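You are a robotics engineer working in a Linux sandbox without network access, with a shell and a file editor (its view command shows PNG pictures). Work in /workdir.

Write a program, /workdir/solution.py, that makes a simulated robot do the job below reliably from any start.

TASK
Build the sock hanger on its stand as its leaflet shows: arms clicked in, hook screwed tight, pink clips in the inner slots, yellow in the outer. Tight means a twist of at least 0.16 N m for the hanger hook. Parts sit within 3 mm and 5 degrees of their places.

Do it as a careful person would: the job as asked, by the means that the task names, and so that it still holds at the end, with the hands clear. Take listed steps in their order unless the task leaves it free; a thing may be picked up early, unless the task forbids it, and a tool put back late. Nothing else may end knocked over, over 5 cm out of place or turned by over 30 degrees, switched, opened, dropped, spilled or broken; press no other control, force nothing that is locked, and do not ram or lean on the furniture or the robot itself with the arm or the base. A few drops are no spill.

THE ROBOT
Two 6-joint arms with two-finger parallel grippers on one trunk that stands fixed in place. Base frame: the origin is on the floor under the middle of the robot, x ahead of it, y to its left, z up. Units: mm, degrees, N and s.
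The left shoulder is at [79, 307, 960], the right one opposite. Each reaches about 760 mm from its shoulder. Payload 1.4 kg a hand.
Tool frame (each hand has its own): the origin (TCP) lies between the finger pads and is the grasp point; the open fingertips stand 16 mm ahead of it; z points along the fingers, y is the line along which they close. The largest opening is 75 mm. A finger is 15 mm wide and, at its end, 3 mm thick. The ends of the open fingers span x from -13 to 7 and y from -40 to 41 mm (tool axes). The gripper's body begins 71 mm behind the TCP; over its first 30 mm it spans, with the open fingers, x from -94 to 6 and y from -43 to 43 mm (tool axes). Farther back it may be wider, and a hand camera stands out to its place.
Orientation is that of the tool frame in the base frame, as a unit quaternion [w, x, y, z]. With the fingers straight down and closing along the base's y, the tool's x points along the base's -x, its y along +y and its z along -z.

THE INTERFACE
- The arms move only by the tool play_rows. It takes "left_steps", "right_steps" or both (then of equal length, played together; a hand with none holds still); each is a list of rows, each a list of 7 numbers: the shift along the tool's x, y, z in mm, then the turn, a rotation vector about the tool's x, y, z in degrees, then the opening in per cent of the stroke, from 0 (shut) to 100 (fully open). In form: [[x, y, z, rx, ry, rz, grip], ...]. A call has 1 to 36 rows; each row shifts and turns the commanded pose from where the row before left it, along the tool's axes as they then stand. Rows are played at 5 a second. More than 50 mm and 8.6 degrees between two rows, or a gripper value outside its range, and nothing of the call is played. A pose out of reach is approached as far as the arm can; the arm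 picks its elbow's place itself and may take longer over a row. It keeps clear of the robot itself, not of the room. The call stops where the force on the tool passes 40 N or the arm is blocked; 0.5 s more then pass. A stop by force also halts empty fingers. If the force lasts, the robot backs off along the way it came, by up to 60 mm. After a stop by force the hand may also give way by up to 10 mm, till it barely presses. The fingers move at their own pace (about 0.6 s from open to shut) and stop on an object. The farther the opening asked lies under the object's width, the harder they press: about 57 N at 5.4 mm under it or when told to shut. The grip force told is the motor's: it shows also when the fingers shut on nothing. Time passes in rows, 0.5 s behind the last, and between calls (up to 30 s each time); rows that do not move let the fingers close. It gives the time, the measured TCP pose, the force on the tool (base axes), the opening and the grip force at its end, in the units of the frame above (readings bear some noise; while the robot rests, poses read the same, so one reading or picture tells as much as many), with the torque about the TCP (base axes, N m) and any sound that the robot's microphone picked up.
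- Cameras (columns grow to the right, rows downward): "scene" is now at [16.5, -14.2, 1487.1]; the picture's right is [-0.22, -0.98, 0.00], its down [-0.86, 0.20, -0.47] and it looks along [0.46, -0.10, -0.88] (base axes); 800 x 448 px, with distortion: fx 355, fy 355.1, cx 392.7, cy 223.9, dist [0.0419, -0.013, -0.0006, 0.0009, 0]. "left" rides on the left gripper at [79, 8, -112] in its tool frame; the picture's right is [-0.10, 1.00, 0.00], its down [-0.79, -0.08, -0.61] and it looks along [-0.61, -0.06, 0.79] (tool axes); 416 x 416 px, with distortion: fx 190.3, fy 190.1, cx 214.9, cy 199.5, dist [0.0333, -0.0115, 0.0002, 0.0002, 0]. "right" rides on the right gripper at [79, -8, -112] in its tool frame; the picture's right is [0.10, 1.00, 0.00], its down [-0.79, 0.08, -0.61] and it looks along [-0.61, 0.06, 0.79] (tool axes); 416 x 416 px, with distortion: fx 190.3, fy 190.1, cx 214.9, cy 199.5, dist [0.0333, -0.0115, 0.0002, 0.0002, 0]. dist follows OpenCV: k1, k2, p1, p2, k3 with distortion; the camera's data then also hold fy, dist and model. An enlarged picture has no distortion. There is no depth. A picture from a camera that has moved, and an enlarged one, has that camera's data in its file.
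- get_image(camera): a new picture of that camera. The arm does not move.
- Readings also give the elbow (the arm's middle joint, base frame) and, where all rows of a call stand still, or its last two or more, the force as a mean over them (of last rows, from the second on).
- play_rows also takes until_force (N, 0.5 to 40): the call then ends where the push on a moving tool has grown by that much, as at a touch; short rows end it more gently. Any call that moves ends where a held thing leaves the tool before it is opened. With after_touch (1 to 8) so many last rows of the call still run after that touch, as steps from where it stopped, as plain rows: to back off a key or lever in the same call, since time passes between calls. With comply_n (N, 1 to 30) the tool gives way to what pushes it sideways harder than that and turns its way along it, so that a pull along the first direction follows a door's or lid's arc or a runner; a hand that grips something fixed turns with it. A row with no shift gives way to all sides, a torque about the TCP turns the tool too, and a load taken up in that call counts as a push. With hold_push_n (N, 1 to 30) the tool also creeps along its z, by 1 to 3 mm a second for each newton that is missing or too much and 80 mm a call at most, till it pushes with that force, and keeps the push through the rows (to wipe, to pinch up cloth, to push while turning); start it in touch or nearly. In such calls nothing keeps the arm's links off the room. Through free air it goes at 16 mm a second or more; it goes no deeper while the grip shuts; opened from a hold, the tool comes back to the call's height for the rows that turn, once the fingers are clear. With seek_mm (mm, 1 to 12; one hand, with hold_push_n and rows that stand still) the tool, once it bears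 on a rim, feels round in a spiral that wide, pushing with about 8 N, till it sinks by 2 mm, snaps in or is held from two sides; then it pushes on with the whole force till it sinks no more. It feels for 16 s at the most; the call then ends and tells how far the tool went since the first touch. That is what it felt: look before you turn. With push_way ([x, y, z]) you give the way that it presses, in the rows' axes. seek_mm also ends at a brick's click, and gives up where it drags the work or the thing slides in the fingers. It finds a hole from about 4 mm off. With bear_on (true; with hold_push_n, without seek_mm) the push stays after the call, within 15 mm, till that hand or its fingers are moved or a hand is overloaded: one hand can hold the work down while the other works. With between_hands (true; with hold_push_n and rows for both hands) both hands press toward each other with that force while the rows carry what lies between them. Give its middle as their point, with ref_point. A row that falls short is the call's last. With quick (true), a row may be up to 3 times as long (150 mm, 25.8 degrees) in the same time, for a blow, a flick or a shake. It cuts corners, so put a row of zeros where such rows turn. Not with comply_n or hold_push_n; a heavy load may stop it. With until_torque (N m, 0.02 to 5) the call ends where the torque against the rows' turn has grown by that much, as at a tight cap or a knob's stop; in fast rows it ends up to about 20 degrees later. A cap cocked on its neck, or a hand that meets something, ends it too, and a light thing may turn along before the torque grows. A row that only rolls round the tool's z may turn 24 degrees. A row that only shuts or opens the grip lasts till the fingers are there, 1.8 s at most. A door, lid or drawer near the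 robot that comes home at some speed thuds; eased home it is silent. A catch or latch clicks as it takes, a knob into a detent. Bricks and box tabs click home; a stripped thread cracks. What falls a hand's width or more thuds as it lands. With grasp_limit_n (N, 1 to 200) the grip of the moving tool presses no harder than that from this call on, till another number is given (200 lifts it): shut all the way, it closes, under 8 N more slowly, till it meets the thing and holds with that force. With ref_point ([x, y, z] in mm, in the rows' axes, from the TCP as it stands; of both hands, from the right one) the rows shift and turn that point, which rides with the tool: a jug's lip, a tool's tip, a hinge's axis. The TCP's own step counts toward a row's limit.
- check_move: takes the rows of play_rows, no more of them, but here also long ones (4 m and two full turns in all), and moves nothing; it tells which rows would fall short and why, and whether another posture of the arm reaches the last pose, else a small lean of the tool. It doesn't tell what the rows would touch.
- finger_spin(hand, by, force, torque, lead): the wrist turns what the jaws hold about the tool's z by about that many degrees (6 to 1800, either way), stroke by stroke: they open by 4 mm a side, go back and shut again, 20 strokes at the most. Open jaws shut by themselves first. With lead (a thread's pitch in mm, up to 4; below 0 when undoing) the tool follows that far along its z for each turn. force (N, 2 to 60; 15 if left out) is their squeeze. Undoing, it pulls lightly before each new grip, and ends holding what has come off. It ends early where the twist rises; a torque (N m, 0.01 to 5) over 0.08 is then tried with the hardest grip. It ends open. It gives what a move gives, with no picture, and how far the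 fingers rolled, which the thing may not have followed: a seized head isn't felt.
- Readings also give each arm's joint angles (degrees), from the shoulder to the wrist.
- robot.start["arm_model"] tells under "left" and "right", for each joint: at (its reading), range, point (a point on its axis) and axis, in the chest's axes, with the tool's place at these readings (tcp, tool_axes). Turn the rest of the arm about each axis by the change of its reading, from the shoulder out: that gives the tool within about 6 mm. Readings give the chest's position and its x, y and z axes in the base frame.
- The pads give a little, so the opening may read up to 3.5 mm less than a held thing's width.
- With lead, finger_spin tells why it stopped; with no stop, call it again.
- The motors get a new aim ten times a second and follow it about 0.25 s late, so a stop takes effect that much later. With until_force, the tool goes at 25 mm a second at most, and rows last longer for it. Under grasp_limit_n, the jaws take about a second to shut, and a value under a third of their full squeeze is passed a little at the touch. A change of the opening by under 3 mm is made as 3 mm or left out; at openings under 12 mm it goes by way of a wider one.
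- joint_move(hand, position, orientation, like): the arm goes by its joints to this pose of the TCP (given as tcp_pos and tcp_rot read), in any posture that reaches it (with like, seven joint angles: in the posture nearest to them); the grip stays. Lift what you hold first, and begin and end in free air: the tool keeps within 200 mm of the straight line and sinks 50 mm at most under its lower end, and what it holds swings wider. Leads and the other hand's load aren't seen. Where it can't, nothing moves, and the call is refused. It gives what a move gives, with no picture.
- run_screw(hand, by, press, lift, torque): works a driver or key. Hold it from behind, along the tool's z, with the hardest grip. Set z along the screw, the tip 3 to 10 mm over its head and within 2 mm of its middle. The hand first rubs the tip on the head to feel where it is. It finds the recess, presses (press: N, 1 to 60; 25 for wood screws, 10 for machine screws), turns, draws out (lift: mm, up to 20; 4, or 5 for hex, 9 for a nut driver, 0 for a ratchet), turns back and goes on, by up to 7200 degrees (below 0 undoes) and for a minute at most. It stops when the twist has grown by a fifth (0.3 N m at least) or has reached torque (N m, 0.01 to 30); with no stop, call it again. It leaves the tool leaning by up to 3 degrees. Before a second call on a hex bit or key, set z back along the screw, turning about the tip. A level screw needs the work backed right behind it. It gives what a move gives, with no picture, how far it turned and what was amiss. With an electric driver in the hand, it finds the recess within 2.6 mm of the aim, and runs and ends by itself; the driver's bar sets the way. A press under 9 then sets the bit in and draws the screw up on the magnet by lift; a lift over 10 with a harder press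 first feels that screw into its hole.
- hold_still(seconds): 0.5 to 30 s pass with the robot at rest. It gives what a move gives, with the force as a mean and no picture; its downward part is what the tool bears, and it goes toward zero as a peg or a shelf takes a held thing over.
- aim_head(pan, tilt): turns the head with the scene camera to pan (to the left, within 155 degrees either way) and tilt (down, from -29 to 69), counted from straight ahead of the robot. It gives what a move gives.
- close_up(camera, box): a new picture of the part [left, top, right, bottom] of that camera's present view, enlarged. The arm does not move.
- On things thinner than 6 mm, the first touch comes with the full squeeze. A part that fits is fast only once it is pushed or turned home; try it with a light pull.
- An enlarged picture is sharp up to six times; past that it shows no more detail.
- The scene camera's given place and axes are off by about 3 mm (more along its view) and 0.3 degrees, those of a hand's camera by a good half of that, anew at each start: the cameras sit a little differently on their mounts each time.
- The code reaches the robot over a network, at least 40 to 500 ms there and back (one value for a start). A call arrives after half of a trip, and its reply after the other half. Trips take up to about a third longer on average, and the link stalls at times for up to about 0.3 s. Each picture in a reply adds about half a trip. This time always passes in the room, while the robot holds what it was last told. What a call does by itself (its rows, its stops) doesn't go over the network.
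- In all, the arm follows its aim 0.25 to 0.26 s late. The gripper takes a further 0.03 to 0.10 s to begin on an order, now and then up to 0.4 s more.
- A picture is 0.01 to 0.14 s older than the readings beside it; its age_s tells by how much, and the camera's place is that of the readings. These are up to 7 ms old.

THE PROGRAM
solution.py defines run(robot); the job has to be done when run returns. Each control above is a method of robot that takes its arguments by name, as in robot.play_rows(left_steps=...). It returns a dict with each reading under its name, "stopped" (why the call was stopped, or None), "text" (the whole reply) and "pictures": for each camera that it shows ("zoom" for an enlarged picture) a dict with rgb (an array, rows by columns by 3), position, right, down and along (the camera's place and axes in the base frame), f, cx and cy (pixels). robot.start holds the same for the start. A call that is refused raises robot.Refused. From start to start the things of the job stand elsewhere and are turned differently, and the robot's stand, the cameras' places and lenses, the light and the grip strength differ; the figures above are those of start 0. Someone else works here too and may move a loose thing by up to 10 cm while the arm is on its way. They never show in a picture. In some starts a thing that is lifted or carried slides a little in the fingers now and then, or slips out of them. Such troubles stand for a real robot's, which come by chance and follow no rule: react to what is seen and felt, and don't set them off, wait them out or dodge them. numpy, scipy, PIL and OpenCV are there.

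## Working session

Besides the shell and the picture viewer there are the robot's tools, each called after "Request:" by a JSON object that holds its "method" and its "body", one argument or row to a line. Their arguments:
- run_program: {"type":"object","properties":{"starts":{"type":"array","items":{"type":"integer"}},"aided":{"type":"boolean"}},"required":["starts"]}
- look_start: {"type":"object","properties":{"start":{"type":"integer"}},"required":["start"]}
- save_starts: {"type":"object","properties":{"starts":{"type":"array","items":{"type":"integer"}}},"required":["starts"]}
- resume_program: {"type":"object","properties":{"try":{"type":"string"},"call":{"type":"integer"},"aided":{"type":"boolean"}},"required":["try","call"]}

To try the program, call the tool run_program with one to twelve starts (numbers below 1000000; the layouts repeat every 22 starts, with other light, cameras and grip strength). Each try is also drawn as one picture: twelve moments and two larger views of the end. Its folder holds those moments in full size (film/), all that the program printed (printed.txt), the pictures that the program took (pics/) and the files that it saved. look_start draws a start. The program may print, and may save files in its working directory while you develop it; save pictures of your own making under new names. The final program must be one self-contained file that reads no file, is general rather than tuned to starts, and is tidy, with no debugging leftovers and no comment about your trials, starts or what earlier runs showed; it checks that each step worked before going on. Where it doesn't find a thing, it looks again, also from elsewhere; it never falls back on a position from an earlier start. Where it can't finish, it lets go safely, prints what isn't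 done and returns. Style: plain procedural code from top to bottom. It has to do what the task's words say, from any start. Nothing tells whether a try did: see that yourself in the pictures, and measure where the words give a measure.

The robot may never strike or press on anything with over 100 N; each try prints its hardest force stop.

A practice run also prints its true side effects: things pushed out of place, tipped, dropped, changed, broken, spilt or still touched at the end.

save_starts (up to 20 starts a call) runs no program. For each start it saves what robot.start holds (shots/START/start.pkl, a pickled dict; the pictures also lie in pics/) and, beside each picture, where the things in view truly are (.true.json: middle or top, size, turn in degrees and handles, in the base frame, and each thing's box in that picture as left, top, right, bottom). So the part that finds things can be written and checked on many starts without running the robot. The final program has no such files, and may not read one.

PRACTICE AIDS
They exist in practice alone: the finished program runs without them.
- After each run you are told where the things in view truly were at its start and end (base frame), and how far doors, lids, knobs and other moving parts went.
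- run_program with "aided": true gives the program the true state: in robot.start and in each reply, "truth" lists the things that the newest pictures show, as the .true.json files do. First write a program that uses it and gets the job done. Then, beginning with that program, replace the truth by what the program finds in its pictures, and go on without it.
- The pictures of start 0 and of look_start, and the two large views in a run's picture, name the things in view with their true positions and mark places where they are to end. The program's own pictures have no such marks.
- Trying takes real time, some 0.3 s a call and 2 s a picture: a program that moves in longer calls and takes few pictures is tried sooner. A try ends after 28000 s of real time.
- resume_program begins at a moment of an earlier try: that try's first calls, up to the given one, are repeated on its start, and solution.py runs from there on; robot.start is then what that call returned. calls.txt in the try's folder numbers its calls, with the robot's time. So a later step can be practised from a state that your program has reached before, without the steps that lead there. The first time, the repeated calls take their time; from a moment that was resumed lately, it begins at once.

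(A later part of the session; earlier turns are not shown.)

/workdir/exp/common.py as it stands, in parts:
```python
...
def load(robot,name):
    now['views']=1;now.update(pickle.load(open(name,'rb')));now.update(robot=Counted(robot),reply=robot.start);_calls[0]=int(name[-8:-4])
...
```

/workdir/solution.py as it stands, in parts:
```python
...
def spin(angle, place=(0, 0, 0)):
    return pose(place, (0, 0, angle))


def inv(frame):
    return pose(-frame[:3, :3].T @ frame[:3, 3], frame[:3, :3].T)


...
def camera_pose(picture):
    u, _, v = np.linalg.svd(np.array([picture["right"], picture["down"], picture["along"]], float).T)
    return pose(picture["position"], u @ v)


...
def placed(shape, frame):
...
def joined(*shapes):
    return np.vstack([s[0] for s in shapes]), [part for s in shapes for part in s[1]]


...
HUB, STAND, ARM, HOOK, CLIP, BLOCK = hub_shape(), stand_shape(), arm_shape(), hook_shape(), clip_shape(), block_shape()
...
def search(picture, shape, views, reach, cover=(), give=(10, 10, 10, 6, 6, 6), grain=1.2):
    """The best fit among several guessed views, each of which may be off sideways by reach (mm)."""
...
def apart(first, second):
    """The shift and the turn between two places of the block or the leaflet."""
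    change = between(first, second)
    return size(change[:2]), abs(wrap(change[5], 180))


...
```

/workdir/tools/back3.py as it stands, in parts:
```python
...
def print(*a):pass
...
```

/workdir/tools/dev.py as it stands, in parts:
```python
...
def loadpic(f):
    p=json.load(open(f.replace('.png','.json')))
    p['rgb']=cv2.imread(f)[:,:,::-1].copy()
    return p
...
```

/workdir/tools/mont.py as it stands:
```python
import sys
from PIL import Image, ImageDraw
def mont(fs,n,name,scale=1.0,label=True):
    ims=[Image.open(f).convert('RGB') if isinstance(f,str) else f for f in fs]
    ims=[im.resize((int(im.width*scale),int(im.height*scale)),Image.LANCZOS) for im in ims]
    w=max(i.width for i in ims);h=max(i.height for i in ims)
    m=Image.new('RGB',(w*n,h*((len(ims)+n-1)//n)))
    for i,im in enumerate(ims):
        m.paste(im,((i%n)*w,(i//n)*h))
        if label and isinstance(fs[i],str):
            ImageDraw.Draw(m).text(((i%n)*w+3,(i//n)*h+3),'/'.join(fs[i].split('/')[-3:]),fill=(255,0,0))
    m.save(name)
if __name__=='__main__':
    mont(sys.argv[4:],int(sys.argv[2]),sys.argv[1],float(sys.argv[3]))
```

Request:
{"method": "run_program", "body": {
  "starts": [188,189,190,191,192,194,195,197,209,228,230,250]
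}}

```text
start 188: the program ran to its end; ended at 1666 s after 1061 calls; force stops 0; side effects: none; picture: runs/068_start188/film.png
truly, at the start (base frame, mm): hanger arm middle [479.0, 199.0, 738.0], turned -151.0 degrees; pink hanger clip middle [321.0, -64.0, 769.0], turned -140.0 degrees; yellow hanger clip middle [287.0, -92.0, 769.0], turned -140.0 degrees; hanger arm middle [593.0, 243.0, 726.0], turned -68.0 degrees; pink hanger clip middle [316.0, -126.0, 769.0], turned -140.0 degrees; yellow hanger clip middle [349.0, -98.0, 769.0], turned -140.0 degrees; hanger arm middle [525.0, 115.0, 738.0], turned -151.0 degrees; pink hanger clip middle [378.0, -131.0, 769.0], turned -140.0 degrees; yellow hanger clip middle [344.0, -160.0, 769.0], turned -140.0 degrees; hanger arm middle [548.0, 72.0, 738.0], turned -151.0 degrees; pink hanger clip middle [372.0, -193.0, 769.0], turned -140.0 degrees; yellow hanger clip middle [406.0, -165.0, 769.0], turned -140.0 degrees; hanger arm middle [571.0, 30.0, 738.0], turned -151.0 degrees; pink hanger clip middle [434.0, -199.0, 769.0], turned -140.0 degrees; yellow hanger clip middle [401.0, -227.0, 769.0], turned -140.0 degrees; hanger arm middle [593.0, -12.0, 738.0], turned -151.0 degrees
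truly, at the end (base frame, mm): hanger arm middle [447.0, -103.0, 810.0], turned 166.0 degrees; pink hanger clip middle [573.0, -69.0, 788.0], turned -134.0 degrees; yellow hanger clip middle [554.0, -243.0, 788.0], turned 106.0 degrees; hanger arm middle [593.0, -143.0, 810.0], turned -13.0 degrees; pink hanger clip middle [446.0, -105.0, 788.0], turned 166.0 degrees; yellow hanger clip middle [432.0, -212.0, 788.0], turned -133.0 degrees; hanger arm middle [466.0, -176.0, 810.0], turned -135.0 degrees; pink hanger clip middle [593.0, -140.0, 788.0], turned 166.0 degrees; yellow hanger clip middle [398.0, -93.0, 788.0], turned -16.0 degrees; hanger arm middle [539.0, -197.0, 810.0], turned -74.0 degrees; pink hanger clip middle [541.0, -197.0, 788.0], turned -77.0 degrees; yellow hanger clip middle [608.0, -34.0, 788.0], turned -137.0 degrees; hanger arm middle [574.0, -71.0, 810.0], turned 45.0 degrees; pink hanger clip middle [498.0, -50.0, 788.0], turned -73.0 degrees; yellow hanger clip middle [641.0, -151.0, 788.0], turned 167.0 degrees; hanger arm middle [501.0, -50.0, 810.0], turned 106.0 degrees
The sock hanger is built.

start 189: the program ran to its end; ended at 1592 s after 942 calls; force stops 0; side effects: none; picture: runs/068_start189/film.png
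truly, at the start (base frame, mm): hanger arm middle [291.0, 173.0, 738.0], turned -72.0 degrees; pink hanger clip middle [350.0, -193.0, 769.0], turned -87.0 degrees; yellow hanger clip middle [352.0, -237.0, 769.0], turned -87.0 degrees; hanger arm middle [337.0, 188.0, 738.0], turned -72.0 degrees; pink hanger clip middle [396.0, -235.0, 769.0], turned -87.0 degrees; yellow hanger clip middle [394.0, -191.0, 769.0], turned -87.0 degrees; hanger arm middle [382.0, 204.0, 738.0], turned -72.0 degrees; pink hanger clip middle [437.0, -188.0, 769.0], turned -87.0 degrees; yellow hanger clip middle [440.0, -232.0, 769.0], turned -87.0 degrees; hanger arm middle [428.0, 219.0, 738.0], turned -72.0 degrees; pink hanger clip middle [484.0, -230.0, 769.0], turned -87.0 degrees; yellow hanger clip middle [481.0, -186.0, 769.0], turned -87.0 degrees; hanger arm middle [473.0, 234.0, 738.0], turned -72.0 degrees; pink hanger clip middle [525.0, -183.0, 769.0], turned -87.0 degrees; yellow hanger clip middle [528.0, -227.0, 769.0], turned -87.0 degrees; hanger arm middle [519.0, 249.0, 738.0], turned -72.0 degrees
truly, at the end (base frame, mm): hanger arm middle [441.0, 70.0, 810.0], turned 148.0 degrees; pink hanger clip middle [570.0, 69.0, 788.0], turned -151.0 degrees; yellow hanger clip middle [505.0, 154.0, 788.0], turned -89.0 degrees; hanger arm middle [507.0, 105.0, 810.0], turned 90.0 degrees; pink hanger clip middle [440.0, 69.0, 788.0], turned -29.0 degrees; yellow hanger clip middle [613.0, 94.0, 788.0], turned -150.0 degrees; hanger arm middle [570.0, -9.0, 810.0], turned -30.0 degrees; pink hanger clip middle [505.0, 105.0, 788.0], turned -90.0 degrees; yellow hanger clip middle [506.0, -94.0, 788.0], turned -92.0 degrees; hanger arm middle [439.0, -7.0, 810.0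], turned -150.0 degrees; pink hanger clip middle [441.0, -8.0, 788.0], turned -150.0 degrees; yellow hanger clip middle [398.0, -33.0, 788.0], turned -150.0 degrees; hanger arm middle [571.0, 67.0, 810.0], turned 30.0 degrees; pink hanger clip middle [506.0, -46.0, 788.0], turned -89.0 degrees; yellow hanger clip middle [399.0, 94.0, 788.0], turned -30.0 degrees; hanger arm middle [504.0, -46.0, 810.0], turned -90.0 degrees
The sock hanger is built.

start 190: the program ran to its end; ended at 2238 s after 1158 calls; force stops 0; side effects: none; picture: runs/068_start190/film.png
truly, at the start (base frame, mm): hanger arm middle [255.0, 166.0, 738.0], turned -107.0 degrees; pink hanger clip middle [286.0, -201.0, 769.0], turned -106.0 degrees; yellow hanger clip middle [273.0, -244.0, 769.0], turned -106.0 degrees; hanger arm middle [306.0, -31.0, 726.0], turned -69.0 degrees; pink hanger clip middle [316.0, -256.0, 769.0], turned -106.0 degrees; yellow hanger clip middle [328.0, -214.0, 769.0], turned -106.0 degrees; hanger arm middle [347.0, 139.0, 738.0], turned -107.0 degrees; pink hanger clip middle [370.0, -226.0, 769.0], turned -106.0 degrees; yellow hanger clip middle [358.0, -268.0, 769.0], turned -106.0 degrees; hanger arm middle [360.0, 262.0, 726.0], turned 173.0 degrees; pink hanger clip middle [400.0, -280.0, 769.0], turned -106.0 degrees; yellow hanger clip middle [412.0, -238.0, 769.0], turned -106.0 degrees; hanger arm middle [439.0, 111.0, 738.0], turned -107.0 degrees; pink hanger clip middle [455.0, -250.0, 769.0], turned -106.0 degrees; yellow hanger clip middle [442.0, -293.0, 769.0], turned -106.0 degrees; hanger arm middle [485.0, 97.0, 738.0], turned -107.0 degrees
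truly, at the end (base frame, mm): hanger arm middle [506.0, 6.0, 810.0], turned 91.0 degrees; pink hanger clip middle [504.0, 5.0, 788.0], turned -91.0 degrees; yellow hanger clip middle [398.0, -134.0, 788.0], turned -149.0 degrees; hanger arm middle [440.0, -31.0, 810.0], turned 150.0 degrees; pink hanger clip middle [440.0, -109.0, 788.0], turned -150.0 degrees; yellow hanger clip middle [503.0, 54.0, 788.0], turned -89.0 degrees; hanger arm middle [504.0, -145.0, 810.0], turned -90.0 degrees; pink hanger clip middle [440.0, -33.0, 788.0], turned -30.0 degrees; yellow hanger clip middle [397.0, -9.0, 788.0], turned 151.0 degrees; hanger arm middle [570.0, -109.0, 810.0], turned -30.0 degrees; pink hanger clip middle [506.0, -145.0, 788.0], turned -90.0 degrees; yellow hanger clip middle [506.0, -194.0, 788.0], turned -91.0 degrees; hanger arm middle [439.0, -107.0, 810.0], turned -150.0 degrees; pink hanger clip middle [572.0, -107.0, 788.0], turned -31.0 degrees; yellow hanger clip middle [614.0, -131.0, 788.0], turned -30.0 degrees; hanger arm middle [571.0, -33.0, 810.0], turned 30.0 degrees
Setback: a part slipped out of the right hand
Setback: the arm part is not where it was seen
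Setback: a part slipped out of the right hand
The sock hanger is built.

start 191: the program ran to its end; ended at 2011 s after 1062 calls; force stops 0; side effects: none; picture: runs/068_start191/film.png
truly, at the start (base frame, mm): hanger arm middle [344.0, 163.0, 738.0], turned -86.0 degrees; pink hanger clip middle [448.0, -228.0, 769.0], turned -83.0 degrees; yellow hanger clip middle [453.0, -271.0, 769.0], turned -83.0 degrees; hanger arm middle [392.0, 167.0, 738.0], turned -86.0 degrees; pink hanger clip middle [497.0, -266.0, 769.0], turned -83.0 degrees; yellow hanger clip middle [492.0, -222.0, 769.0], turned -83.0 degrees; hanger arm middle [440.0, 171.0, 738.0], turned -86.0 degrees; pink hanger clip middle [536.0, -217.0, 769.0], turned -83.0 degrees; yellow hanger clip middle [541.0, -261.0, 769.0], turned -83.0 degrees; hanger arm middle [446.0, 0.0, 726.0], turned -78.0 degrees; pink hanger clip middle [584.0, -256.0, 769.0], turned -83.0 degrees; yellow hanger clip middle [579.0, -212.0, 769.0], turned -83.0 degrees; hanger arm middle [536.0, 178.0, 738.0], turned -86.0 degrees; pink hanger clip middle [623.0, -207.0, 769.0], turned -83.0 degrees; yellow hanger clip middle [628.0, -251.0, 769.0], turned -83.0 degrees; hanger arm middle [584.0, 181.0, 738.0], turned -86.0 degrees
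truly, at the end (base frame, mm): hanger arm middle [553.0, -145.0, 810.0], turned -90.0 degrees; pink hanger clip middle [622.0, -32.0, 788.0], turned -150.0 degrees; yellow hanger clip middle [558.0, 55.0, 788.0], turned -88.0 degrees; hanger arm middle [491.0, -30.0, 810.0], turned 149.0 degrees; pink hanger clip middle [490.0, -107.0, 788.0], turned 29.0 degrees; yellow hanger clip middle [664.0, -8.0, 788.0], turned -150.0 degrees; hanger arm middle [557.0, 6.0, 810.0], turned 89.0 degrees; pink hanger clip middle [554.0, -146.0, 788.0], turned -92.0 degrees; yellow hanger clip middle [663.0, -133.0, 788.0], turned -30.0 degrees; hanger arm middle [621.0, -34.0, 810.0], turned 30.0 degrees; pink hanger clip middle [620.0, -108.0, 788.0], turned -32.0 degrees; yellow hanger clip middle [448.0, -7.0, 788.0], turned -30.0 degrees; hanger arm middle [489.0, -107.0, 810.0], turned -150.0 degrees; pink hanger clip middle [490.0, -30.0, 788.0], turned -28.0 degrees; yellow hanger clip middle [555.0, -195.0, 788.0], turned -92.0 degrees; hanger arm middle [620.0, -109.0, 810.0], turned -30.0 degrees
The sock hanger is built.

start 192: the program ran to its end; ended at 1707 s after 1148 calls; force stops 0; side effects: none; picture: runs/068_start192/film.png
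truly, at the start (base frame, mm): hanger arm middle [316.0, 43.0, 738.0], turned -71.0 degrees; pink hanger clip middle [434.0, -304.0, 769.0], turned -60.0 degrees; yellow hanger clip middle [456.0, -342.0, 769.0], turned -60.0 degrees; hanger arm middle [361.0, 59.0, 738.0], turned -71.0 degrees; pink hanger clip middle [494.0, -320.0, 769.0], turned -60.0 degrees; yellow hanger clip middle [472.0, -282.0, 769.0], turned -60.0 degrees; hanger arm middle [407.0, 74.0, 738.0], turned -71.0 degrees; pink hanger clip middle [510.0, -260.0, 769.0], turned -60.0 degrees; yellow hanger clip middle [532.0, -298.0, 769.0], turned -60.0 degrees; hanger arm middle [452.0, 90.0, 738.0], turned -71.0 degrees; pink hanger clip middle [570.0, -276.0, 769.0], turned -60.0 degrees; yellow hanger clip middle [548.0, -238.0, 769.0], turned -60.0 degrees; hanger arm middle [497.0, 106.0, 738.0], turned -71.0 degrees; pink hanger clip middle [587.0, -216.0, 769.0], turned -60.0 degrees; yellow hanger clip middle [608.0, -254.0, 769.0], turned -60.0 degrees; hanger arm middle [543.0, 122.0, 738.0], turned -71.0 degrees
truly, at the end (base frame, mm): hanger arm middle [554.0, -145.0, 810.0], turned -90.0 degrees; pink hanger clip middle [555.0, 7.0, 788.0], turned -87.0 degrees; yellow hanger clip middle [554.0, 55.0, 788.0], turned -88.0 degrees; hanger arm middle [490.0, -31.0, 810.0], turned 150.0 degrees; pink hanger clip middle [490.0, -108.0, 788.0], turned 30.0 degrees; yellow hanger clip middle [448.0, -132.0, 788.0], turned 30.0 degrees; hanger arm middle [556.0, 6.0, 810.0], turned 90.0 degrees; pink hanger clip middle [556.0, -145.0, 788.0], turned -90.0 degrees; yellow hanger clip middle [664.0, -6.0, 788.0], turned 29.0 degrees; hanger arm middle [489.0, -106.0, 810.0],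 turned -150.0 degrees; pink hanger clip middle [621.0, -31.0, 788.0], turned -150.0 degrees; yellow hanger clip middle [447.0, -8.0, 788.0], turned -30.0 degrees; hanger arm middle [620.0, -109.0, 810.0], turned -30.0 degrees; pink hanger clip middle [488.0, -32.0, 788.0], turned -29.0 degrees; yellow hanger clip middle [665.0, -131.0, 788.0], turned -31.0 degrees; hanger arm middle [621.0, -34.0, 810.0], turned 30.0 degrees
The sock hanger is built.

start 194: the program ran to its end; ended at 2241 s after 1356 calls; force stops 0; side effects: none; picture: runs/068_start194/film.png
truly, at the start (base frame, mm): hanger arm middle [338.0, 192.0, 738.0], turned -95.0 degrees; pink hanger clip middle [354.0, -254.0, 769.0], turned -78.0 degrees; yellow hanger clip middle [363.0, -297.0, 769.0], turned -78.0 degrees; hanger arm middle [386.0, 188.0, 738.0], turned -95.0 degrees; pink hanger clip middle [406.0, -288.0, 769.0], turned -78.0 degrees; yellow hanger clip middle [397.0, -245.0, 769.0], turned -78.0 degrees; hanger arm middle [442.0, 9.0, 726.0], turned -161.0 degrees; pink hanger clip middle [440.0, -236.0, 769.0], turned -78.0 degrees; yellow hanger clip middle [449.0, -279.0, 769.0], turned -78.0 degrees; hanger arm middle [482.0, 179.0, 738.0], turned -95.0 degrees; pink hanger clip middle [492.0, -269.0, 769.0], turned -78.0 degrees; yellow hanger clip middle [483.0, -226.0, 769.0], turned -78.0 degrees; hanger arm middle [529.0, 174.0, 738.0], turned -95.0 degrees; pink hanger clip middle [526.0, -217.0, 769.0], turned -78.0 degrees; yellow hanger clip middle [535.0, -260.0, 769.0], turned -78.0 degrees; hanger arm middle [577.0, 170.0, 738.0], turned -95.0 degrees
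truly, at the end (base frame, mm): hanger arm middle [539.0, -107.0, 810.0], turned -150.0 degrees; pink hanger clip middle [670.0, -32.0, 788.0], turned -149.0 degrees; yellow hanger clip middle [498.0, -133.0, 788.0], turned 30.0 degrees; hanger arm middle [671.0, -34.0, 810.0], turned 30.0 degrees; pink hanger clip middle [540.0, -108.0, 788.0], turned 29.0 degrees; yellow hanger clip middle [605.0, 55.0, 788.0], turned -91.0 degrees; hanger arm middle [607.0, 5.0, 810.0], turned 89.0 degrees; pink hanger clip middle [605.0, 5.0, 788.0], turned -91.0 degrees; yellow hanger clip middle [497.0, -8.0, 788.0], turned -30.0 degrees; hanger arm middle [603.0, -146.0, 810.0], turned -90.0 degrees; pink hanger clip middle [539.0, -33.0, 788.0], turned -29.0 degrees; yellow hanger clip middle [715.0, -132.0, 788.0], turned -31.0 degrees; hanger arm middle [670.0, -109.0, 810.0], turned -29.0 degrees; pink hanger clip middle [605.0, -146.0, 788.0], turned -91.0 degrees; yellow hanger clip middle [605.0, -195.0, 788.0], turned -91.0 degrees; hanger arm middle [540.0, -32.0, 810.0], turned 151.0 degrees
The sock hanger is built.

start 195: the program ran to its end; ended at 1474 s after 1005 calls; force stops 0; side effects: none; picture: runs/068_start195/film.png
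truly, at the start (base frame, mm): hanger arm middle [413.0, -25.0, 726.0], turned -3.0 degrees; pink hanger clip middle [363.0, -308.0, 769.0], turned -92.0 degrees; yellow hanger clip middle [361.0, -352.0, 769.0], turned -92.0 degrees; hanger arm middle [350.0, 161.0, 738.0], turned -96.0 degrees; pink hanger clip middle [405.0, -354.0, 769.0], turned -92.0 degrees; yellow hanger clip middle [407.0, -310.0, 769.0], turned -92.0 degrees; hanger arm middle [398.0, 156.0, 738.0], turned -96.0 degrees; pink hanger clip middle [451.0, -311.0, 769.0], turned -92.0 degrees; yellow hanger clip middle [449.0, -355.0, 769.0], turned -92.0 degrees; hanger arm middle [445.0, 151.0, 738.0], turned -96.0 degrees; pink hanger clip middle [493.0, -357.0, 769.0], turned -92.0 degrees; yellow hanger clip middle [495.0, -313.0, 769.0], turned -92.0 degrees; hanger arm middle [493.0, 146.0, 738.0], turned -96.0 degrees; pink hanger clip middle [539.0, -314.0, 769.0], turned -92.0 degrees; yellow hanger clip middle [537.0, -358.0, 769.0], turned -92.0 degrees; hanger arm middle [541.0, 141.0, 738.0], turned -96.0 degrees
truly, at the end (base frame, mm): hanger arm middle [556.0, -44.0, 810.0], turned 90.0 degrees; pink hanger clip middle [491.0, -159.0, 788.0], turned 31.0 degrees; yellow hanger clip middle [448.0, -182.0, 788.0], turned -149.0 degrees; hanger arm middle [489.0, -157.0, 810.0], turned -150.0 degrees; pink hanger clip middle [490.0, -82.0, 788.0], turned -31.0 degrees; yellow hanger clip middle [448.0, -58.0, 788.0], turned 149.0 degrees; hanger arm middle [621.0, -83.0, 810.0], turned 31.0 degrees; pink hanger clip middle [556.0, -197.0, 788.0], turned -90.0 degrees; yellow hanger clip middle [665.0, -182.0, 788.0], turned -31.0 degrees; hanger arm middle [491.0, -81.0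, 810.0], turned 150.0 degrees; pink hanger clip middle [621.0, -80.0, 788.0], turned -148.0 degrees; yellow hanger clip middle [557.0, -244.0, 788.0], turned -90.0 degrees; hanger arm middle [620.0, -159.0, 810.0], turned -30.0 degrees; pink hanger clip middle [554.0, -44.0, 788.0], turned -89.0 degrees; yellow hanger clip middle [662.0, -55.0, 788.0], turned -148.0 degrees; hanger arm middle [554.0, -195.0, 810.0], turned -90.0 degrees
The sock hanger is built.

start 197: the program ran to its end; ended at 1888 s after 1142 calls; force stops 0; side effects: none; picture: runs/068_start197/film.png
truly, at the start (base frame, mm): hanger arm middle [345.0, 65.0, 738.0], turned -87.0 degrees; pink hanger clip middle [432.0, -229.0, 769.0], turned -101.0 degrees; yellow hanger clip middle [424.0, -272.0, 769.0], turned -101.0 degrees; hanger arm middle [393.0, 68.0, 738.0], turned -87.0 degrees; pink hanger clip middle [467.0, -281.0, 769.0], turned -101.0 degrees; yellow hanger clip middle [476.0, -237.0, 769.0], turned -101.0 degrees; hanger arm middle [441.0, 71.0, 738.0], turned -87.0 degrees; pink hanger clip middle [519.0, -245.0, 769.0], turned -101.0 degrees; yellow hanger clip middle [511.0, -289.0, 769.0], turned -101.0 degrees; hanger arm middle [489.0, 74.0, 738.0], turned -87.0 degrees; pink hanger clip middle [554.0, -297.0, 769.0], turned -101.0 degrees; yellow hanger clip middle [562.0, -254.0, 769.0], turned -101.0 degrees; hanger arm middle [537.0, 76.0, 738.0], turned -87.0 degrees; pink hanger clip middle [605.0, -262.0, 769.0], turned -101.0 degrees; yellow hanger clip middle [597.0, -305.0, 769.0], turned -101.0 degrees; hanger arm middle [619.0, 295.0, 726.0], turned 9.0 degrees
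truly, at the end (base frame, mm): hanger arm middle [539.0, -106.0, 810.0], turned -150.0 degrees; pink hanger clip middle [671.0, -32.0, 788.0], turned 32.0 degrees; yellow hanger clip middle [714.0, -8.0, 788.0], turned -146.0 degrees; hanger arm middle [603.0, -145.0, 810.0], turned -90.0 degrees; pink hanger clip middle [606.0, 7.0, 788.0], turned -91.0 degrees; yellow hanger clip middle [713.0, -132.0, 788.0], turned -30.0 degrees; hanger arm middle [671.0, -34.0, 810.0], turned 30.0 degrees; pink hanger clip middle [539.0, -109.0, 788.0], turned -151.0 degrees; yellow hanger clip middle [606.0, 54.0, 788.0], turned -93.0 degrees; hanger arm middle [607.0, 6.0, 810.0], turned 89.0 degrees; pink hanger clip middle [670.0, -107.0, 788.0], turned -31.0 degrees; yellow hanger clip middle [606.0, -194.0, 788.0], turned -90.0 degrees; hanger arm middle [540.0, -31.0, 810.0], turned 150.0 degrees; pink hanger clip middle [539.0, -32.0, 788.0], turned -30.0 degrees; yellow hanger clip middle [497.0, -8.0, 788.0], turned -32.0 degrees; hanger arm middle [669.0, -109.0, 810.0], turned -30.0 degrees
The sock hanger is built.

start 209: the program ran to its end; ended at 1973 s after 1168 calls; force stops 0; side effects: none; picture: runs/068_start209/film.png
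truly, at the start (base frame, mm): hanger arm middle [346.0, 235.0, 738.0], turned -100.0 degrees; pink hanger clip middle [455.0, -251.0, 769.0], turned -81.0 degrees; yellow hanger clip middle [461.0, -294.0, 769.0], turned -81.0 degrees; hanger arm middle [393.0, 227.0, 738.0], turned -100.0 degrees; pink hanger clip middle [505.0, -287.0, 769.0], turned -81.0 degrees; yellow hanger clip middle [498.0, -244.0, 769.0], turned -81.0 degrees; hanger arm middle [403.0, 61.0, 726.0], turned 14.0 degrees; pink hanger clip middle [542.0, -237.0, 769.0], turned -81.0 degrees; yellow hanger clip middle [548.0, -281.0, 769.0], turned -81.0 degrees; hanger arm middle [488.0, 210.0, 738.0], turned -100.0 degrees; pink hanger clip middle [592.0, -274.0, 769.0], turned -81.0 degrees; yellow hanger clip middle [585.0, -230.0, 769.0], turned -81.0 degrees; hanger arm middle [535.0, 202.0, 738.0], turned -100.0 degrees; pink hanger clip middle [629.0, -224.0, 769.0], turned -81.0 degrees; yellow hanger clip middle [635.0, -267.0, 769.0], turned -81.0 degrees; hanger arm middle [582.0, 194.0, 738.0], turned -100.0 degrees
truly, at the end (base frame, mm): hanger arm middle [539.0, -56.0, 810.0], turned -150.0 degrees; pink hanger clip middle [672.0, -58.0, 788.0], turned -29.0 degrees; yellow hanger clip middle [607.0, -144.0, 788.0], turned -90.0 degrees; hanger arm middle [671.0, 17.0, 810.0], turned 30.0 degrees; pink hanger clip middle [606.0, -96.0, 788.0], turned -90.0 degrees; yellow hanger clip middle [604.0, 105.0, 788.0], turned -89.0 degrees; hanger arm middle [670.0, -59.0, 810.0], turned -30.0 degrees; pink hanger clip middle [604.0, 56.0, 788.0], turned -88.0 degrees; yellow hanger clip middle [712.0, 43.0, 788.0], turned 30.0 degrees; hanger arm middle [606.0, 56.0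, 810.0], turned 91.0 degrees; pink hanger clip middle [538.0, 18.0, 788.0], turned -30.0 degrees; yellow hanger clip middle [714.0, -82.0, 788.0], turned -30.0 degrees; hanger arm middle [604.0, -95.0, 810.0], turned -90.0 degrees; pink hanger clip middle [671.0, 18.0, 788.0], turned -148.0 degrees; yellow hanger clip middle [497.0, 42.0, 788.0], turned -30.0 degrees; hanger arm middle [540.0, 19.0, 810.0], turned 150.0 degrees
The sock hanger is built.

start 228: the program ran to its end; ended at 2160 s after 1295 calls; force stops 0; side effects: none; picture: runs/068_start228/film.png
truly, at the start (base frame, mm): hanger arm middle [251.0, 63.0, 738.0], turned -104.0 degrees; pink hanger clip middle [376.0, -196.0, 769.0], turned -103.0 degrees; yellow hanger clip middle [366.0, -238.0, 769.0], turned -103.0 degrees; hanger arm middle [297.0, 51.0, 738.0], turned -104.0 degrees; pink hanger clip middle [408.0, -248.0, 769.0], turned -103.0 degrees; yellow hanger clip middle [419.0, -206.0, 769.0], turned -103.0 degrees; hanger arm middle [344.0, 39.0, 738.0], turned -104.0 degrees; pink hanger clip middle [461.0, -216.0, 769.0], turned -103.0 degrees; yellow hanger clip middle [451.0, -259.0, 769.0], turned -103.0 degrees; hanger arm middle [390.0, 27.0, 738.0], turned -104.0 degrees; pink hanger clip middle [494.0, -269.0, 769.0], turned -103.0 degrees; yellow hanger clip middle [504.0, -226.0, 769.0], turned -103.0 degrees; hanger arm middle [437.0, 15.0, 738.0], turned -104.0 degrees; pink hanger clip middle [547.0, -236.0, 769.0], turned -103.0 degrees; yellow hanger clip middle [537.0, -279.0, 769.0], turned -103.0 degrees; hanger arm middle [483.0, 3.0, 738.0], turned -104.0 degrees
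truly, at the end (base frame, mm): hanger arm middle [439.0, -156.0, 810.0], turned -151.0 degrees; pink hanger clip middle [439.0, -158.0, 788.0], turned -150.0 degrees; yellow hanger clip middle [504.0, -244.0, 788.0], turned -91.0 degrees; hanger arm middle [441.0, -80.0, 810.0], turned 149.0 degrees; pink hanger clip middle [441.0, -80.0, 788.0], turned 148.0 degrees; yellow hanger clip middle [397.0, -181.0, 788.0], turned -151.0 degrees; hanger arm middle [503.0, -195.0, 810.0], turned -91.0 degrees; pink hanger clip middle [570.0, -160.0, 788.0], turned -33.0 degrees; yellow hanger clip middle [398.0, -56.0, 788.0], turned -31.0 degrees; hanger arm middle [571.0, -84.0, 810.0], turned 30.0 degrees; pink hanger clip middle [503.0, -195.0, 788.0], turned -92.0 degrees; yellow hanger clip middle [506.0, 6.0, 788.0], turned -89.0 degrees; hanger arm middle [569.0, -160.0, 810.0], turned -31.0 degrees; pink hanger clip middle [506.0, -43.0, 788.0], turned -89.0 degrees; yellow hanger clip middle [612.0, -183.0, 788.0], turned -31.0 degrees; hanger arm middle [508.0, -44.0, 810.0], turned 89.0 degrees
The sock hanger is built.

start 230: the program ran to its end; ended at 2147 s after 1312 calls; force stops 0; side effects: none; picture: runs/068_start230/film.png
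truly, at the start (base frame, mm): hanger arm middle [447.0, 164.0, 738.0], turned -125.0 degrees; pink hanger clip middle [421.0, -89.0, 769.0], turned -160.0 degrees; yellow hanger clip middle [380.0, -105.0, 769.0], turned -160.0 degrees; hanger arm middle [486.0, 136.0, 738.0], turned -125.0 degrees; pink hanger clip middle [395.0, -146.0, 769.0], turned -160.0 degrees; yellow hanger clip middle [437.0, -131.0, 769.0], turned -160.0 degrees; hanger arm middle [526.0, 109.0, 738.0], turned -125.0 degrees; pink hanger clip middle [452.0, -172.0, 769.0], turned -160.0 degrees; yellow hanger clip middle [411.0, -187.0, 769.0], turned -160.0 degrees; hanger arm middle [565.0, 82.0, 738.0], turned -125.0 degrees; pink hanger clip middle [426.0, -228.0, 769.0], turned -160.0 degrees; yellow hanger clip middle [467.0, -213.0, 769.0], turned -160.0 degrees; hanger arm middle [605.0, 55.0, 738.0], turned -125.0 degrees; pink hanger clip middle [483.0, -254.0, 769.0], turned -160.0 degrees; yellow hanger clip middle [441.0, -270.0, 769.0], turned -160.0 degrees; hanger arm middle [644.0, 27.0, 738.0], turned -125.0 degrees
truly, at the end (base frame, mm): hanger arm middle [503.0, -50.0, 810.0], turned 104.0 degrees; pink hanger clip middle [540.0, -196.0, 788.0], turned -74.0 degrees; yellow hanger clip middle [609.0, -35.0, 788.0], turned -135.0 degrees; hanger arm middle [538.0, -197.0, 810.0], turned -75.0 degrees; pink hanger clip middle [466.0, -177.0, 788.0], turned 45.0 degrees; yellow hanger clip middle [552.0, -245.0, 788.0], turned 103.0 degrees; hanger arm middle [575.0, -72.0, 810.0], turned 45.0 degrees; pink hanger clip middle [574.0, -69.0, 788.0], turned -136.0 degrees; yellow hanger clip middle [398.0, -91.0, 788.0], turned 166.0 degrees; hanger arm middle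 [465.0, -175.0, 810.0], turned -135.0 degrees; pink hanger clip middle [500.0, -49.0, 788.0], turned 105.0 degrees; yellow hanger clip middle [640.0, -156.0, 788.0], turned 165.0 degrees; hanger arm middle [592.0, -145.0, 810.0], turned -15.0 degrees; pink hanger clip middle [447.0, -104.0, 788.0], turned 164.0 degrees; yellow hanger clip middle [489.0, -3.0, 788.0], turned -76.0 degrees; hanger arm middle [447.0, -102.0, 810.0], turned 165.0 degrees
Setback: a clip's stem does not find its slot
The sock hanger is built.
Not back in its place: the block, pushed 73 mm aside to make room.

start 250: the program ran to its end; ended at 2123 s after 1290 calls; force stops 0; side effects: none; picture: runs/068_start250/film.png
truly, at the start (base frame, mm): hanger arm middle [251.0, 63.0, 738.0], turned -104.0 degrees; pink hanger clip middle [376.0, -196.0, 769.0], turned -103.0 degrees; yellow hanger clip middle [366.0, -238.0, 769.0], turned -103.0 degrees; hanger arm middle [297.0, 51.0, 738.0], turned -104.0 degrees; pink hanger clip middle [408.0, -248.0, 769.0], turned -103.0 degrees; yellow hanger clip middle [419.0, -206.0, 769.0], turned -103.0 degrees; hanger arm middle [344.0, 39.0, 738.0], turned -104.0 degrees; pink hanger clip middle [461.0, -216.0, 769.0], turned -103.0 degrees; yellow hanger clip middle [451.0, -259.0, 769.0], turned -103.0 degrees; hanger arm middle [390.0, 27.0, 738.0], turned -104.0 degrees; pink hanger clip middle [494.0, -269.0, 769.0], turned -103.0 degrees; yellow hanger clip middle [504.0, -226.0, 769.0], turned -103.0 degrees; hanger arm middle [437.0, 15.0, 738.0], turned -104.0 degrees; pink hanger clip middle [547.0, -236.0, 769.0], turned -103.0 degrees; yellow hanger clip middle [537.0, -279.0, 769.0], turned -103.0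 degrees; hanger arm middle [483.0, 3.0, 738.0], turned -104.0 degrees
truly, at the end (base frame, mm): hanger arm middle [439.0, -157.0, 810.0], turned -150.0 degrees; pink hanger clip middle [505.0, -196.0, 788.0], turned -91.0 degrees; yellow hanger clip middle [506.0, -246.0, 788.0], turned -90.0 degrees; hanger arm middle [504.0, -195.0, 810.0], turned -90.0 degrees; pink hanger clip middle [440.0, -158.0, 788.0], turned -150.0 degrees; yellow hanger clip middle [397.0, -183.0, 788.0], turned -150.0 degrees; hanger arm middle [440.0, -81.0, 810.0], turned 150.0 degrees; pink hanger clip middle [571.0, -157.0, 788.0], turned -30.0 degrees; yellow hanger clip middle [396.0, -58.0, 788.0], turned -30.0 degrees; hanger arm middle [571.0, -83.0, 810.0], turned 31.0 degrees; pink hanger clip middle [570.0, -80.0, 788.0], turned -148.0 degrees; yellow hanger clip middle [504.0, 6.0, 788.0], turned -88.0 degrees; hanger arm middle [506.0, -44.0, 810.0], turned 90.0 degrees; pink hanger clip middle [439.0, -83.0, 788.0], turned -29.0 degrees; yellow hanger clip middle [614.0, -180.0, 788.0], turned -30.0 degrees; hanger arm middle [570.0, -158.0, 810.0], turned -30.0 degrees
The sock hanger is built.
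```

```bash
cd /workdir; cmp solution.py final_c22.py && echo same; ls runs/068_start190 runs/068_start190/film; cat > /tmp/meas.py <<'E'
import numpy as np
T={188:"a447,-103,166 p573,-69,-134 y554,-243,106 a593,-143,-13 p446,-105,166 y432,-212,-133 a466,-176,-135 p593,-140,166 y398,-93,-16 a539,-197,-74 p541,-197,-77 y608,-34,-137 a574,-71,45 p498,-50,-73 y641,-151,167 a501,-50,106",
189:"a441,70,148 p570,69,-151 y505,154,-89 a507,105,90 p440,69,-29 y613,94,-150 a570,-9,-30 p505,105,-90 y506,-94,-92 a439,-7,-150 p441,-8,-150 y398,-33,-150 a571,67,30 p506,-46,-89 y399,94,-30 a504,-46,-90",
190:"a506,6,91 p504,5,-91 y398,-134,-149 a440,-31,150 p440,-109,-150 y503,54,-89 a504,-145,-90 p440,-33,-30 y397,-9,151 a570,-109,-30 p506,-145,-90 y506,-194,-91 a439,-107,-150 p572,-107,-31 y614,-131,-30 a571,-33,30",
191:"a553,-145,-90 p622,-32,-150 y558,55,-88 a491,-30,149 p490,-107,29 y664,-8,-150 a557,6,89 p554,-146,-92 y663,-133,-30 a621,-34,30 p620,-108,-32 y448,-7,-30 a489,-107,-150 p490,-30,-28 y555,-195,-92 a620,-109,-30",
192:"a554,-145,-90 p555,7,-87 y554,55,-88 a490,-31,150 p490,-108,30 y448,-132,30 a556,6,90 p556,-145,-90 y664,-6,29 a489,-106,-150 p621,-31,-150 y447,-8,-30 a620,-109,-30 p488,-32,-29 y665,-131,-31 a621,-34,30",
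194:"a539,-107,-150 p670,-32,-149 y498,-133,30 a671,-34,30 p540,-108,29 y605,55,-91 a607,5,89 p605,5,-91 y497,-8,-30 a603,-146,-90 p539,-33,-29 y715,-132,-31 a670,-109,-29 p605,-146,-91 y605,-195,-91 a540,-32,151",
195:"a556,-44,90 p491,-159,31 y448,-182,-149 a489,-157,-150 p490,-82,-31 y448,-58,149 a621,-83,31 p556,-197,-90 y665,-182,-31 a491,-81,150 p621,-80,-148 y557,-244,-90 a620,-159,-30 p554,-44,-89 y662,-55,-148 a554,-195,-90",
197:"a539,-106,-150 p671,-32,32 y714,-8,-146 a603,-145,-90 p606,7,-91 y713,-132,-30 a671,-34,30 p539,-109,-151 y606,54,-93 a607,6,89 p670,-107,-31 y606,-194,-90 a540,-31,150 p539,-32,-30 y497,-8,-32 a669,-109,-30",
209:"a539,-56,-150 p672,-58,-29 y607,-144,-90 a671,17,30 p606,-96,-90 y604,105,-89 a670,-59,-30 p604,56,-88 y712,43,30 a606,56,91 p538,18,-30 y714,-82,-30 a604,-95,-90 p671,18,-148 y497,42,-30 a540,19,150",
228:"a439,-156,-151 p439,-158,-150 y504,-244,-91 a441,-80,149 p441,-80,148 y397,-181,-151 a503,-195,-91 p570,-160,-33 y398,-56,-31 a571,-84,30 p503,-195,-92 y506,6,-89 a569,-160,-31 p506,-43,-89 y612,-183,-31 a508,-44,89",
230:"a503,-50,104 p540,-196,-74 y609,-35,-135 a538,-197,-75 p466,-177,45 y552,-245,103 a575,-72,45 p574,-69,-136 y398,-91,166 a465,-175,-135 p500,-49,105 y640,-156,165 a592,-145,-15 p447,-104,164 y489,-3,-76 a447,-102,165",
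250:"a439,-157,-150 p505,-196,-91 y506,-246,-90 a504,-195,-90 p440,-158,-150 y397,-183,-150 a440,-81,150 p571,-157,-30 y396,-58,-30 a571,-83,31 p570,-80,-148 y504,6,-88 a506,-44,90 p439,-83,-29 y614,-180,-30 a570,-158,-30"}
w=lambda a,p:(a+p/2)%p-p/2
for k,s in T.items():
    P=[(t[0],*map(float,t[1:].split(','))) for t in s.split()];A=np.array([p[1:] for p in P if p[0]=='a'])
    c=A[:,:2].mean(0);y0=A[0,2]+w(A[:,2]-A[0,2],60).mean();pos=[];ang=[]
    for kind,x,y,t in P:
        b=np.degrees(np.arctan2(y-c[1],x-c[0]));b=b-w(b-y0,60);ang.append(abs(w(t-b,180)))
        loc=dict(a=(75.5,-1.5),p=(76,0),y=(125,0))[kind];r=np.radians(b)
        pos.append(np.hypot(*(np.array([x,y])-c-(loc[0]*np.cos(r)-loc[1]*np.sin(r),loc[0]*np.sin(r)+loc[1]*np.cos(r)))))
    print(k,'max mm %.1f  max deg %.1f'%(max(pos),max(ang)))
E
python3 /tmp/meas.py; python3 - <<'E'
import glob,json,numpy as np,cv2
ims=[]
for s in (188,189,190,191,192,194,195,197,209,228,230,250):
    d=f'runs/068_start{s}/pics/';n=max(int(f.split('/')[-1].split('_')[0]) for f in glob.glob(d+'*_scene.png'))
    cols=[]
    for c in range(3):
        cols.append(np.vstack([cv2.imread(d+'%03d_zoom.png'%(n+1+3*c+r))[(16 if r else 0):(-16 if r<2 else None),(16 if c else 0):(-16 if c<2 else None)] for r in range(2)]))
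    im=np.hstack(cols)[130:760,700:1650].copy();cv2.putText(im,str(s),(10,40),0,1.3,(0,255,0),3);ims.append(cv2.resize(im,None,fx=.68,fy=.68,interpolation=cv2.INTER_AREA))
for k in range(2):cv2.imwrite(f'/tmp/end{k}.png',np.vstack([np.hstack(ims[6*k+i:6*k+i+2]) for i in (0,2,4)]))
E
```

```text
same
runs/068_start190:
calls.txt
film
film.png
pics
printed.txt
solution.py

runs/068_start190/film:
00_0s.png
01_73s.png
02_135s.png
03_277s.png
04_506s.png
05_685s.png
06_934s.png
07_1107s.png
08_1462s.png
09_1919s.png
10_2136s.png
11_2238s.png
188 max mm 2.9  max deg 2.8
189 max mm 2.3  max deg 1.7
190 max mm 2.0  max deg 1.2
191 max mm 2.1  max deg 2.3
192 max mm 2.2  max deg 3.0
194 max mm 1.7  max deg 1.2
195 max mm 2.4  max deg 1.8
197 max mm 1.7  max deg 4.2
209 max mm 1.8  max deg 1.8
228 max mm 1.4  max deg 2.2
230 max mm 1.4  max deg 1.8
250 max mm 1.9  max deg 1.8
```

View /tmp/end0.png

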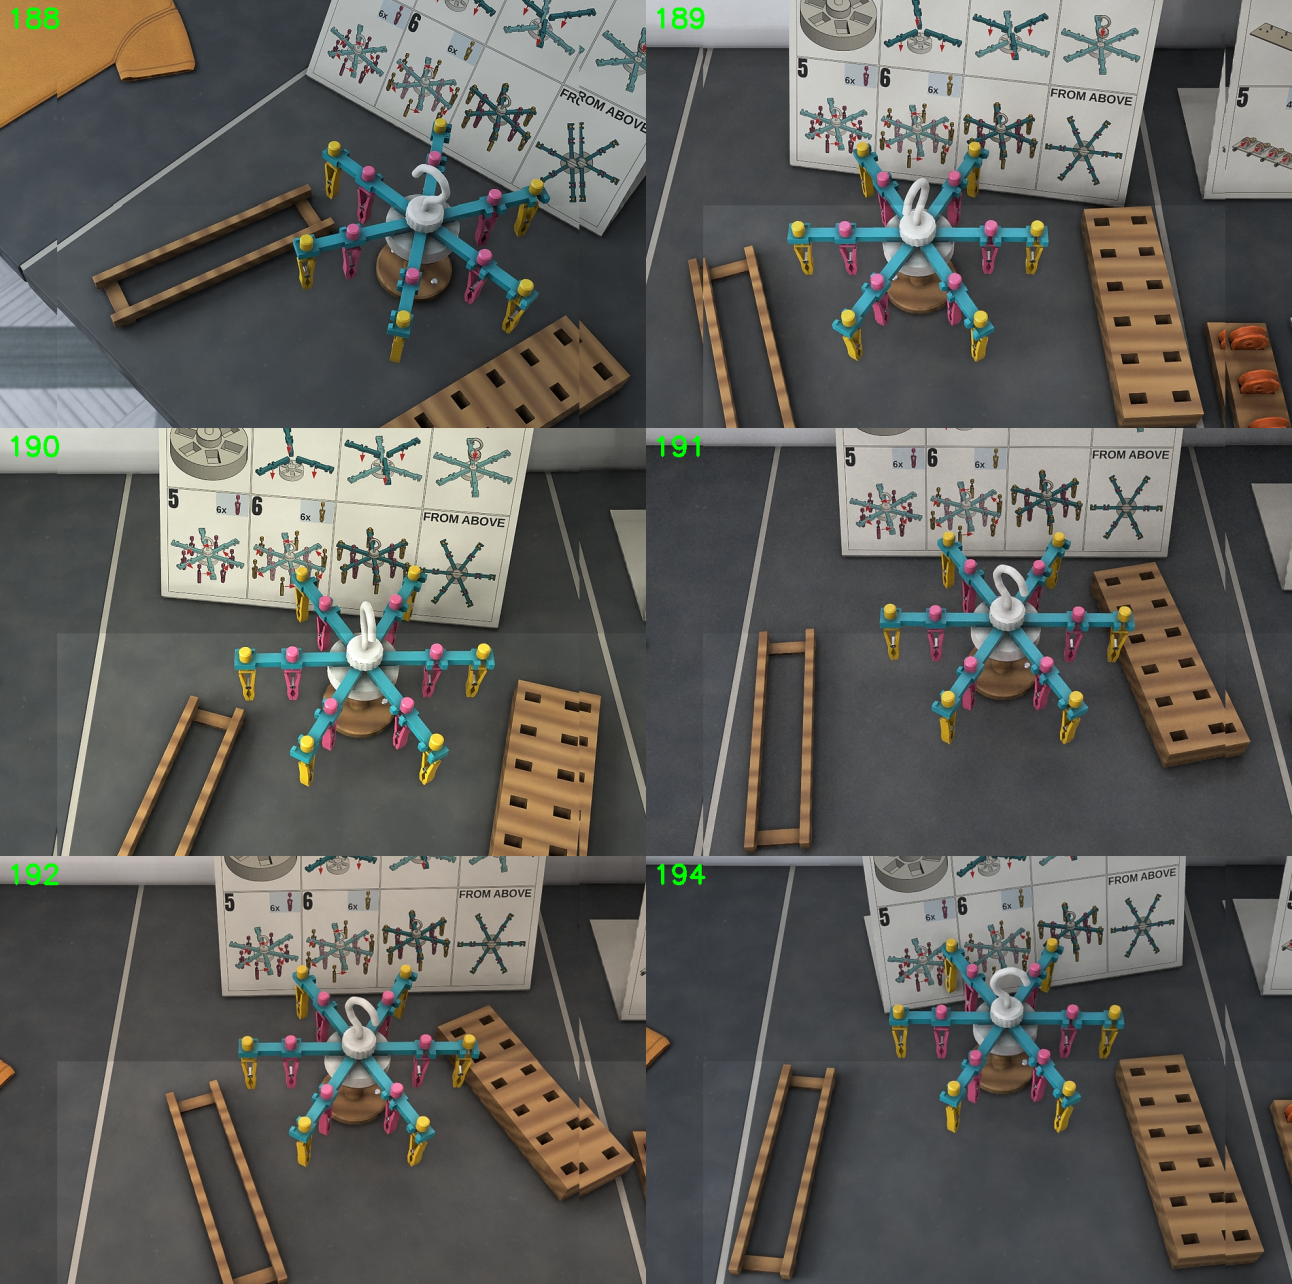

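View /tmp/end1.png

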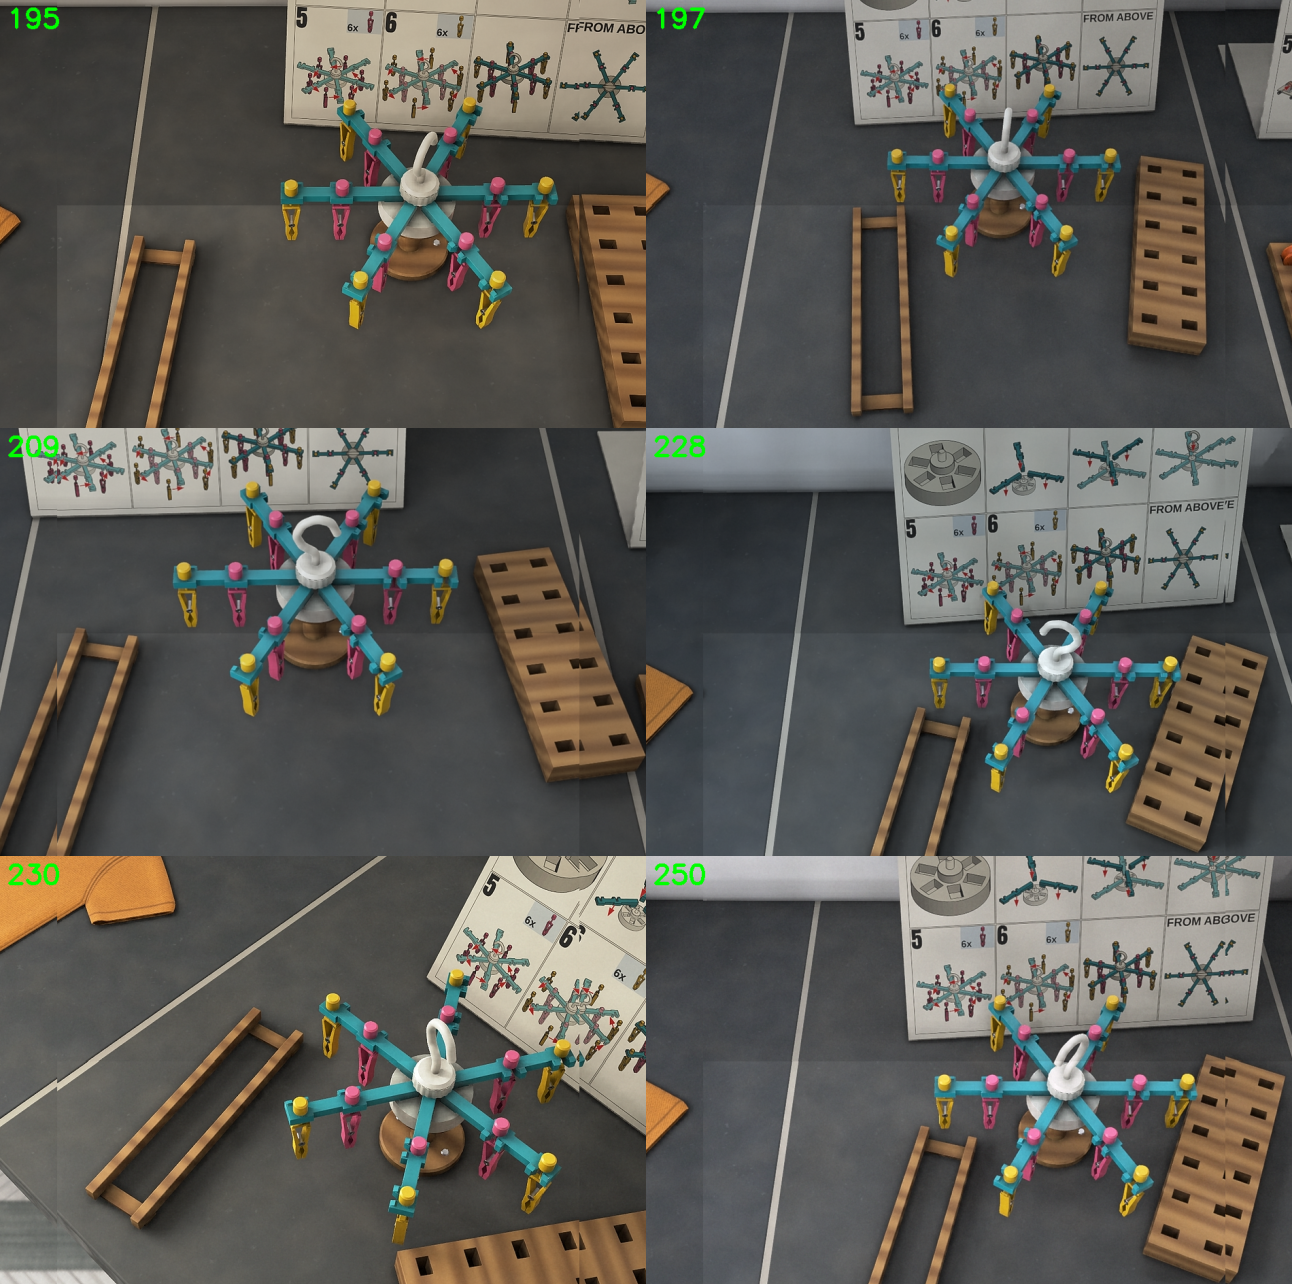

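```bash
cd /workdir; cat > /tmp/fin.py <<'E'
exec(open('/workdir/tools/dev.py').read())
_p=print
def print(*a):pass
whole=joined(HUB,*[placed(ARM,spin(60*k)) for k in range(6)])
home=spin(-103.2,(456.2,-237.2,0))
s=pickle.load(open('runs/062_start162/sv1036.pkl','rb'));home[2,3]=s['block'][2,3]+(809.5-s['hub'][2,3])
for st,yaw in ((228,29.2),(250,30.1)):
    d=f'runs/068_start{st}/pics/';n=max(int(f.split('/')[-1].split('_')[0]) for f in glob.glob(d+'*_scene.png'))
    H=spin(yaw,(505,-120,809.5));p=loadpic(d+'%d_zoom.png'%(n+5));C=camera_pose(p)
    f=search(p,whole,[inv(C)@H@spin(t) for t in range(-4,5,2)],20,(),(10,10,10,1,1,3));C=H@inv(f['view'])
    g=search(p,BLOCK,[inv(C)@home@spin(t,(x,y,0)) for t in (-20,-15,-10,-5,0) for x in (35,50,65) for y in (-15,0,15)],12,placed(whole,f['view'])[1],(10,10,1,.3,.3,3))
    _p(st,round(f['share'],2),round(g['share'],2),np.round(apart(home,C@g['view']),1))
E
timeout 100 python3 /tmp/fin.py; cat runs/068_start190/printed.txt; python3 tools/lint.py; grep -n -i "open(\|pickle\|truth\|#dbg\|imwrite\|trial\|layout\|start [0-9]" solution.py; grep -n "^import\|^from" solution.py; cmp solution.py runs/068_start250/solution.py && echo "same as run 068"
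```

```text
228 0.78 0.95 [50.9 12.4]
250 0.76 0.96 [52.1 10.2]
Setback: a part slipped out of the right hand
Setback: the arm part is not where it was seen
Setback: a part slipped out of the right hand
The sock hanger is built.
unused {'run'}
long []
blank3 []
7:import functools
8:import heapq
9:import itertools
11:import cv2
12:import numpy as np
13:from scipy.spatial import ConvexHull
14:from scipy.spatial.transform import Rotation
same as run 068
```

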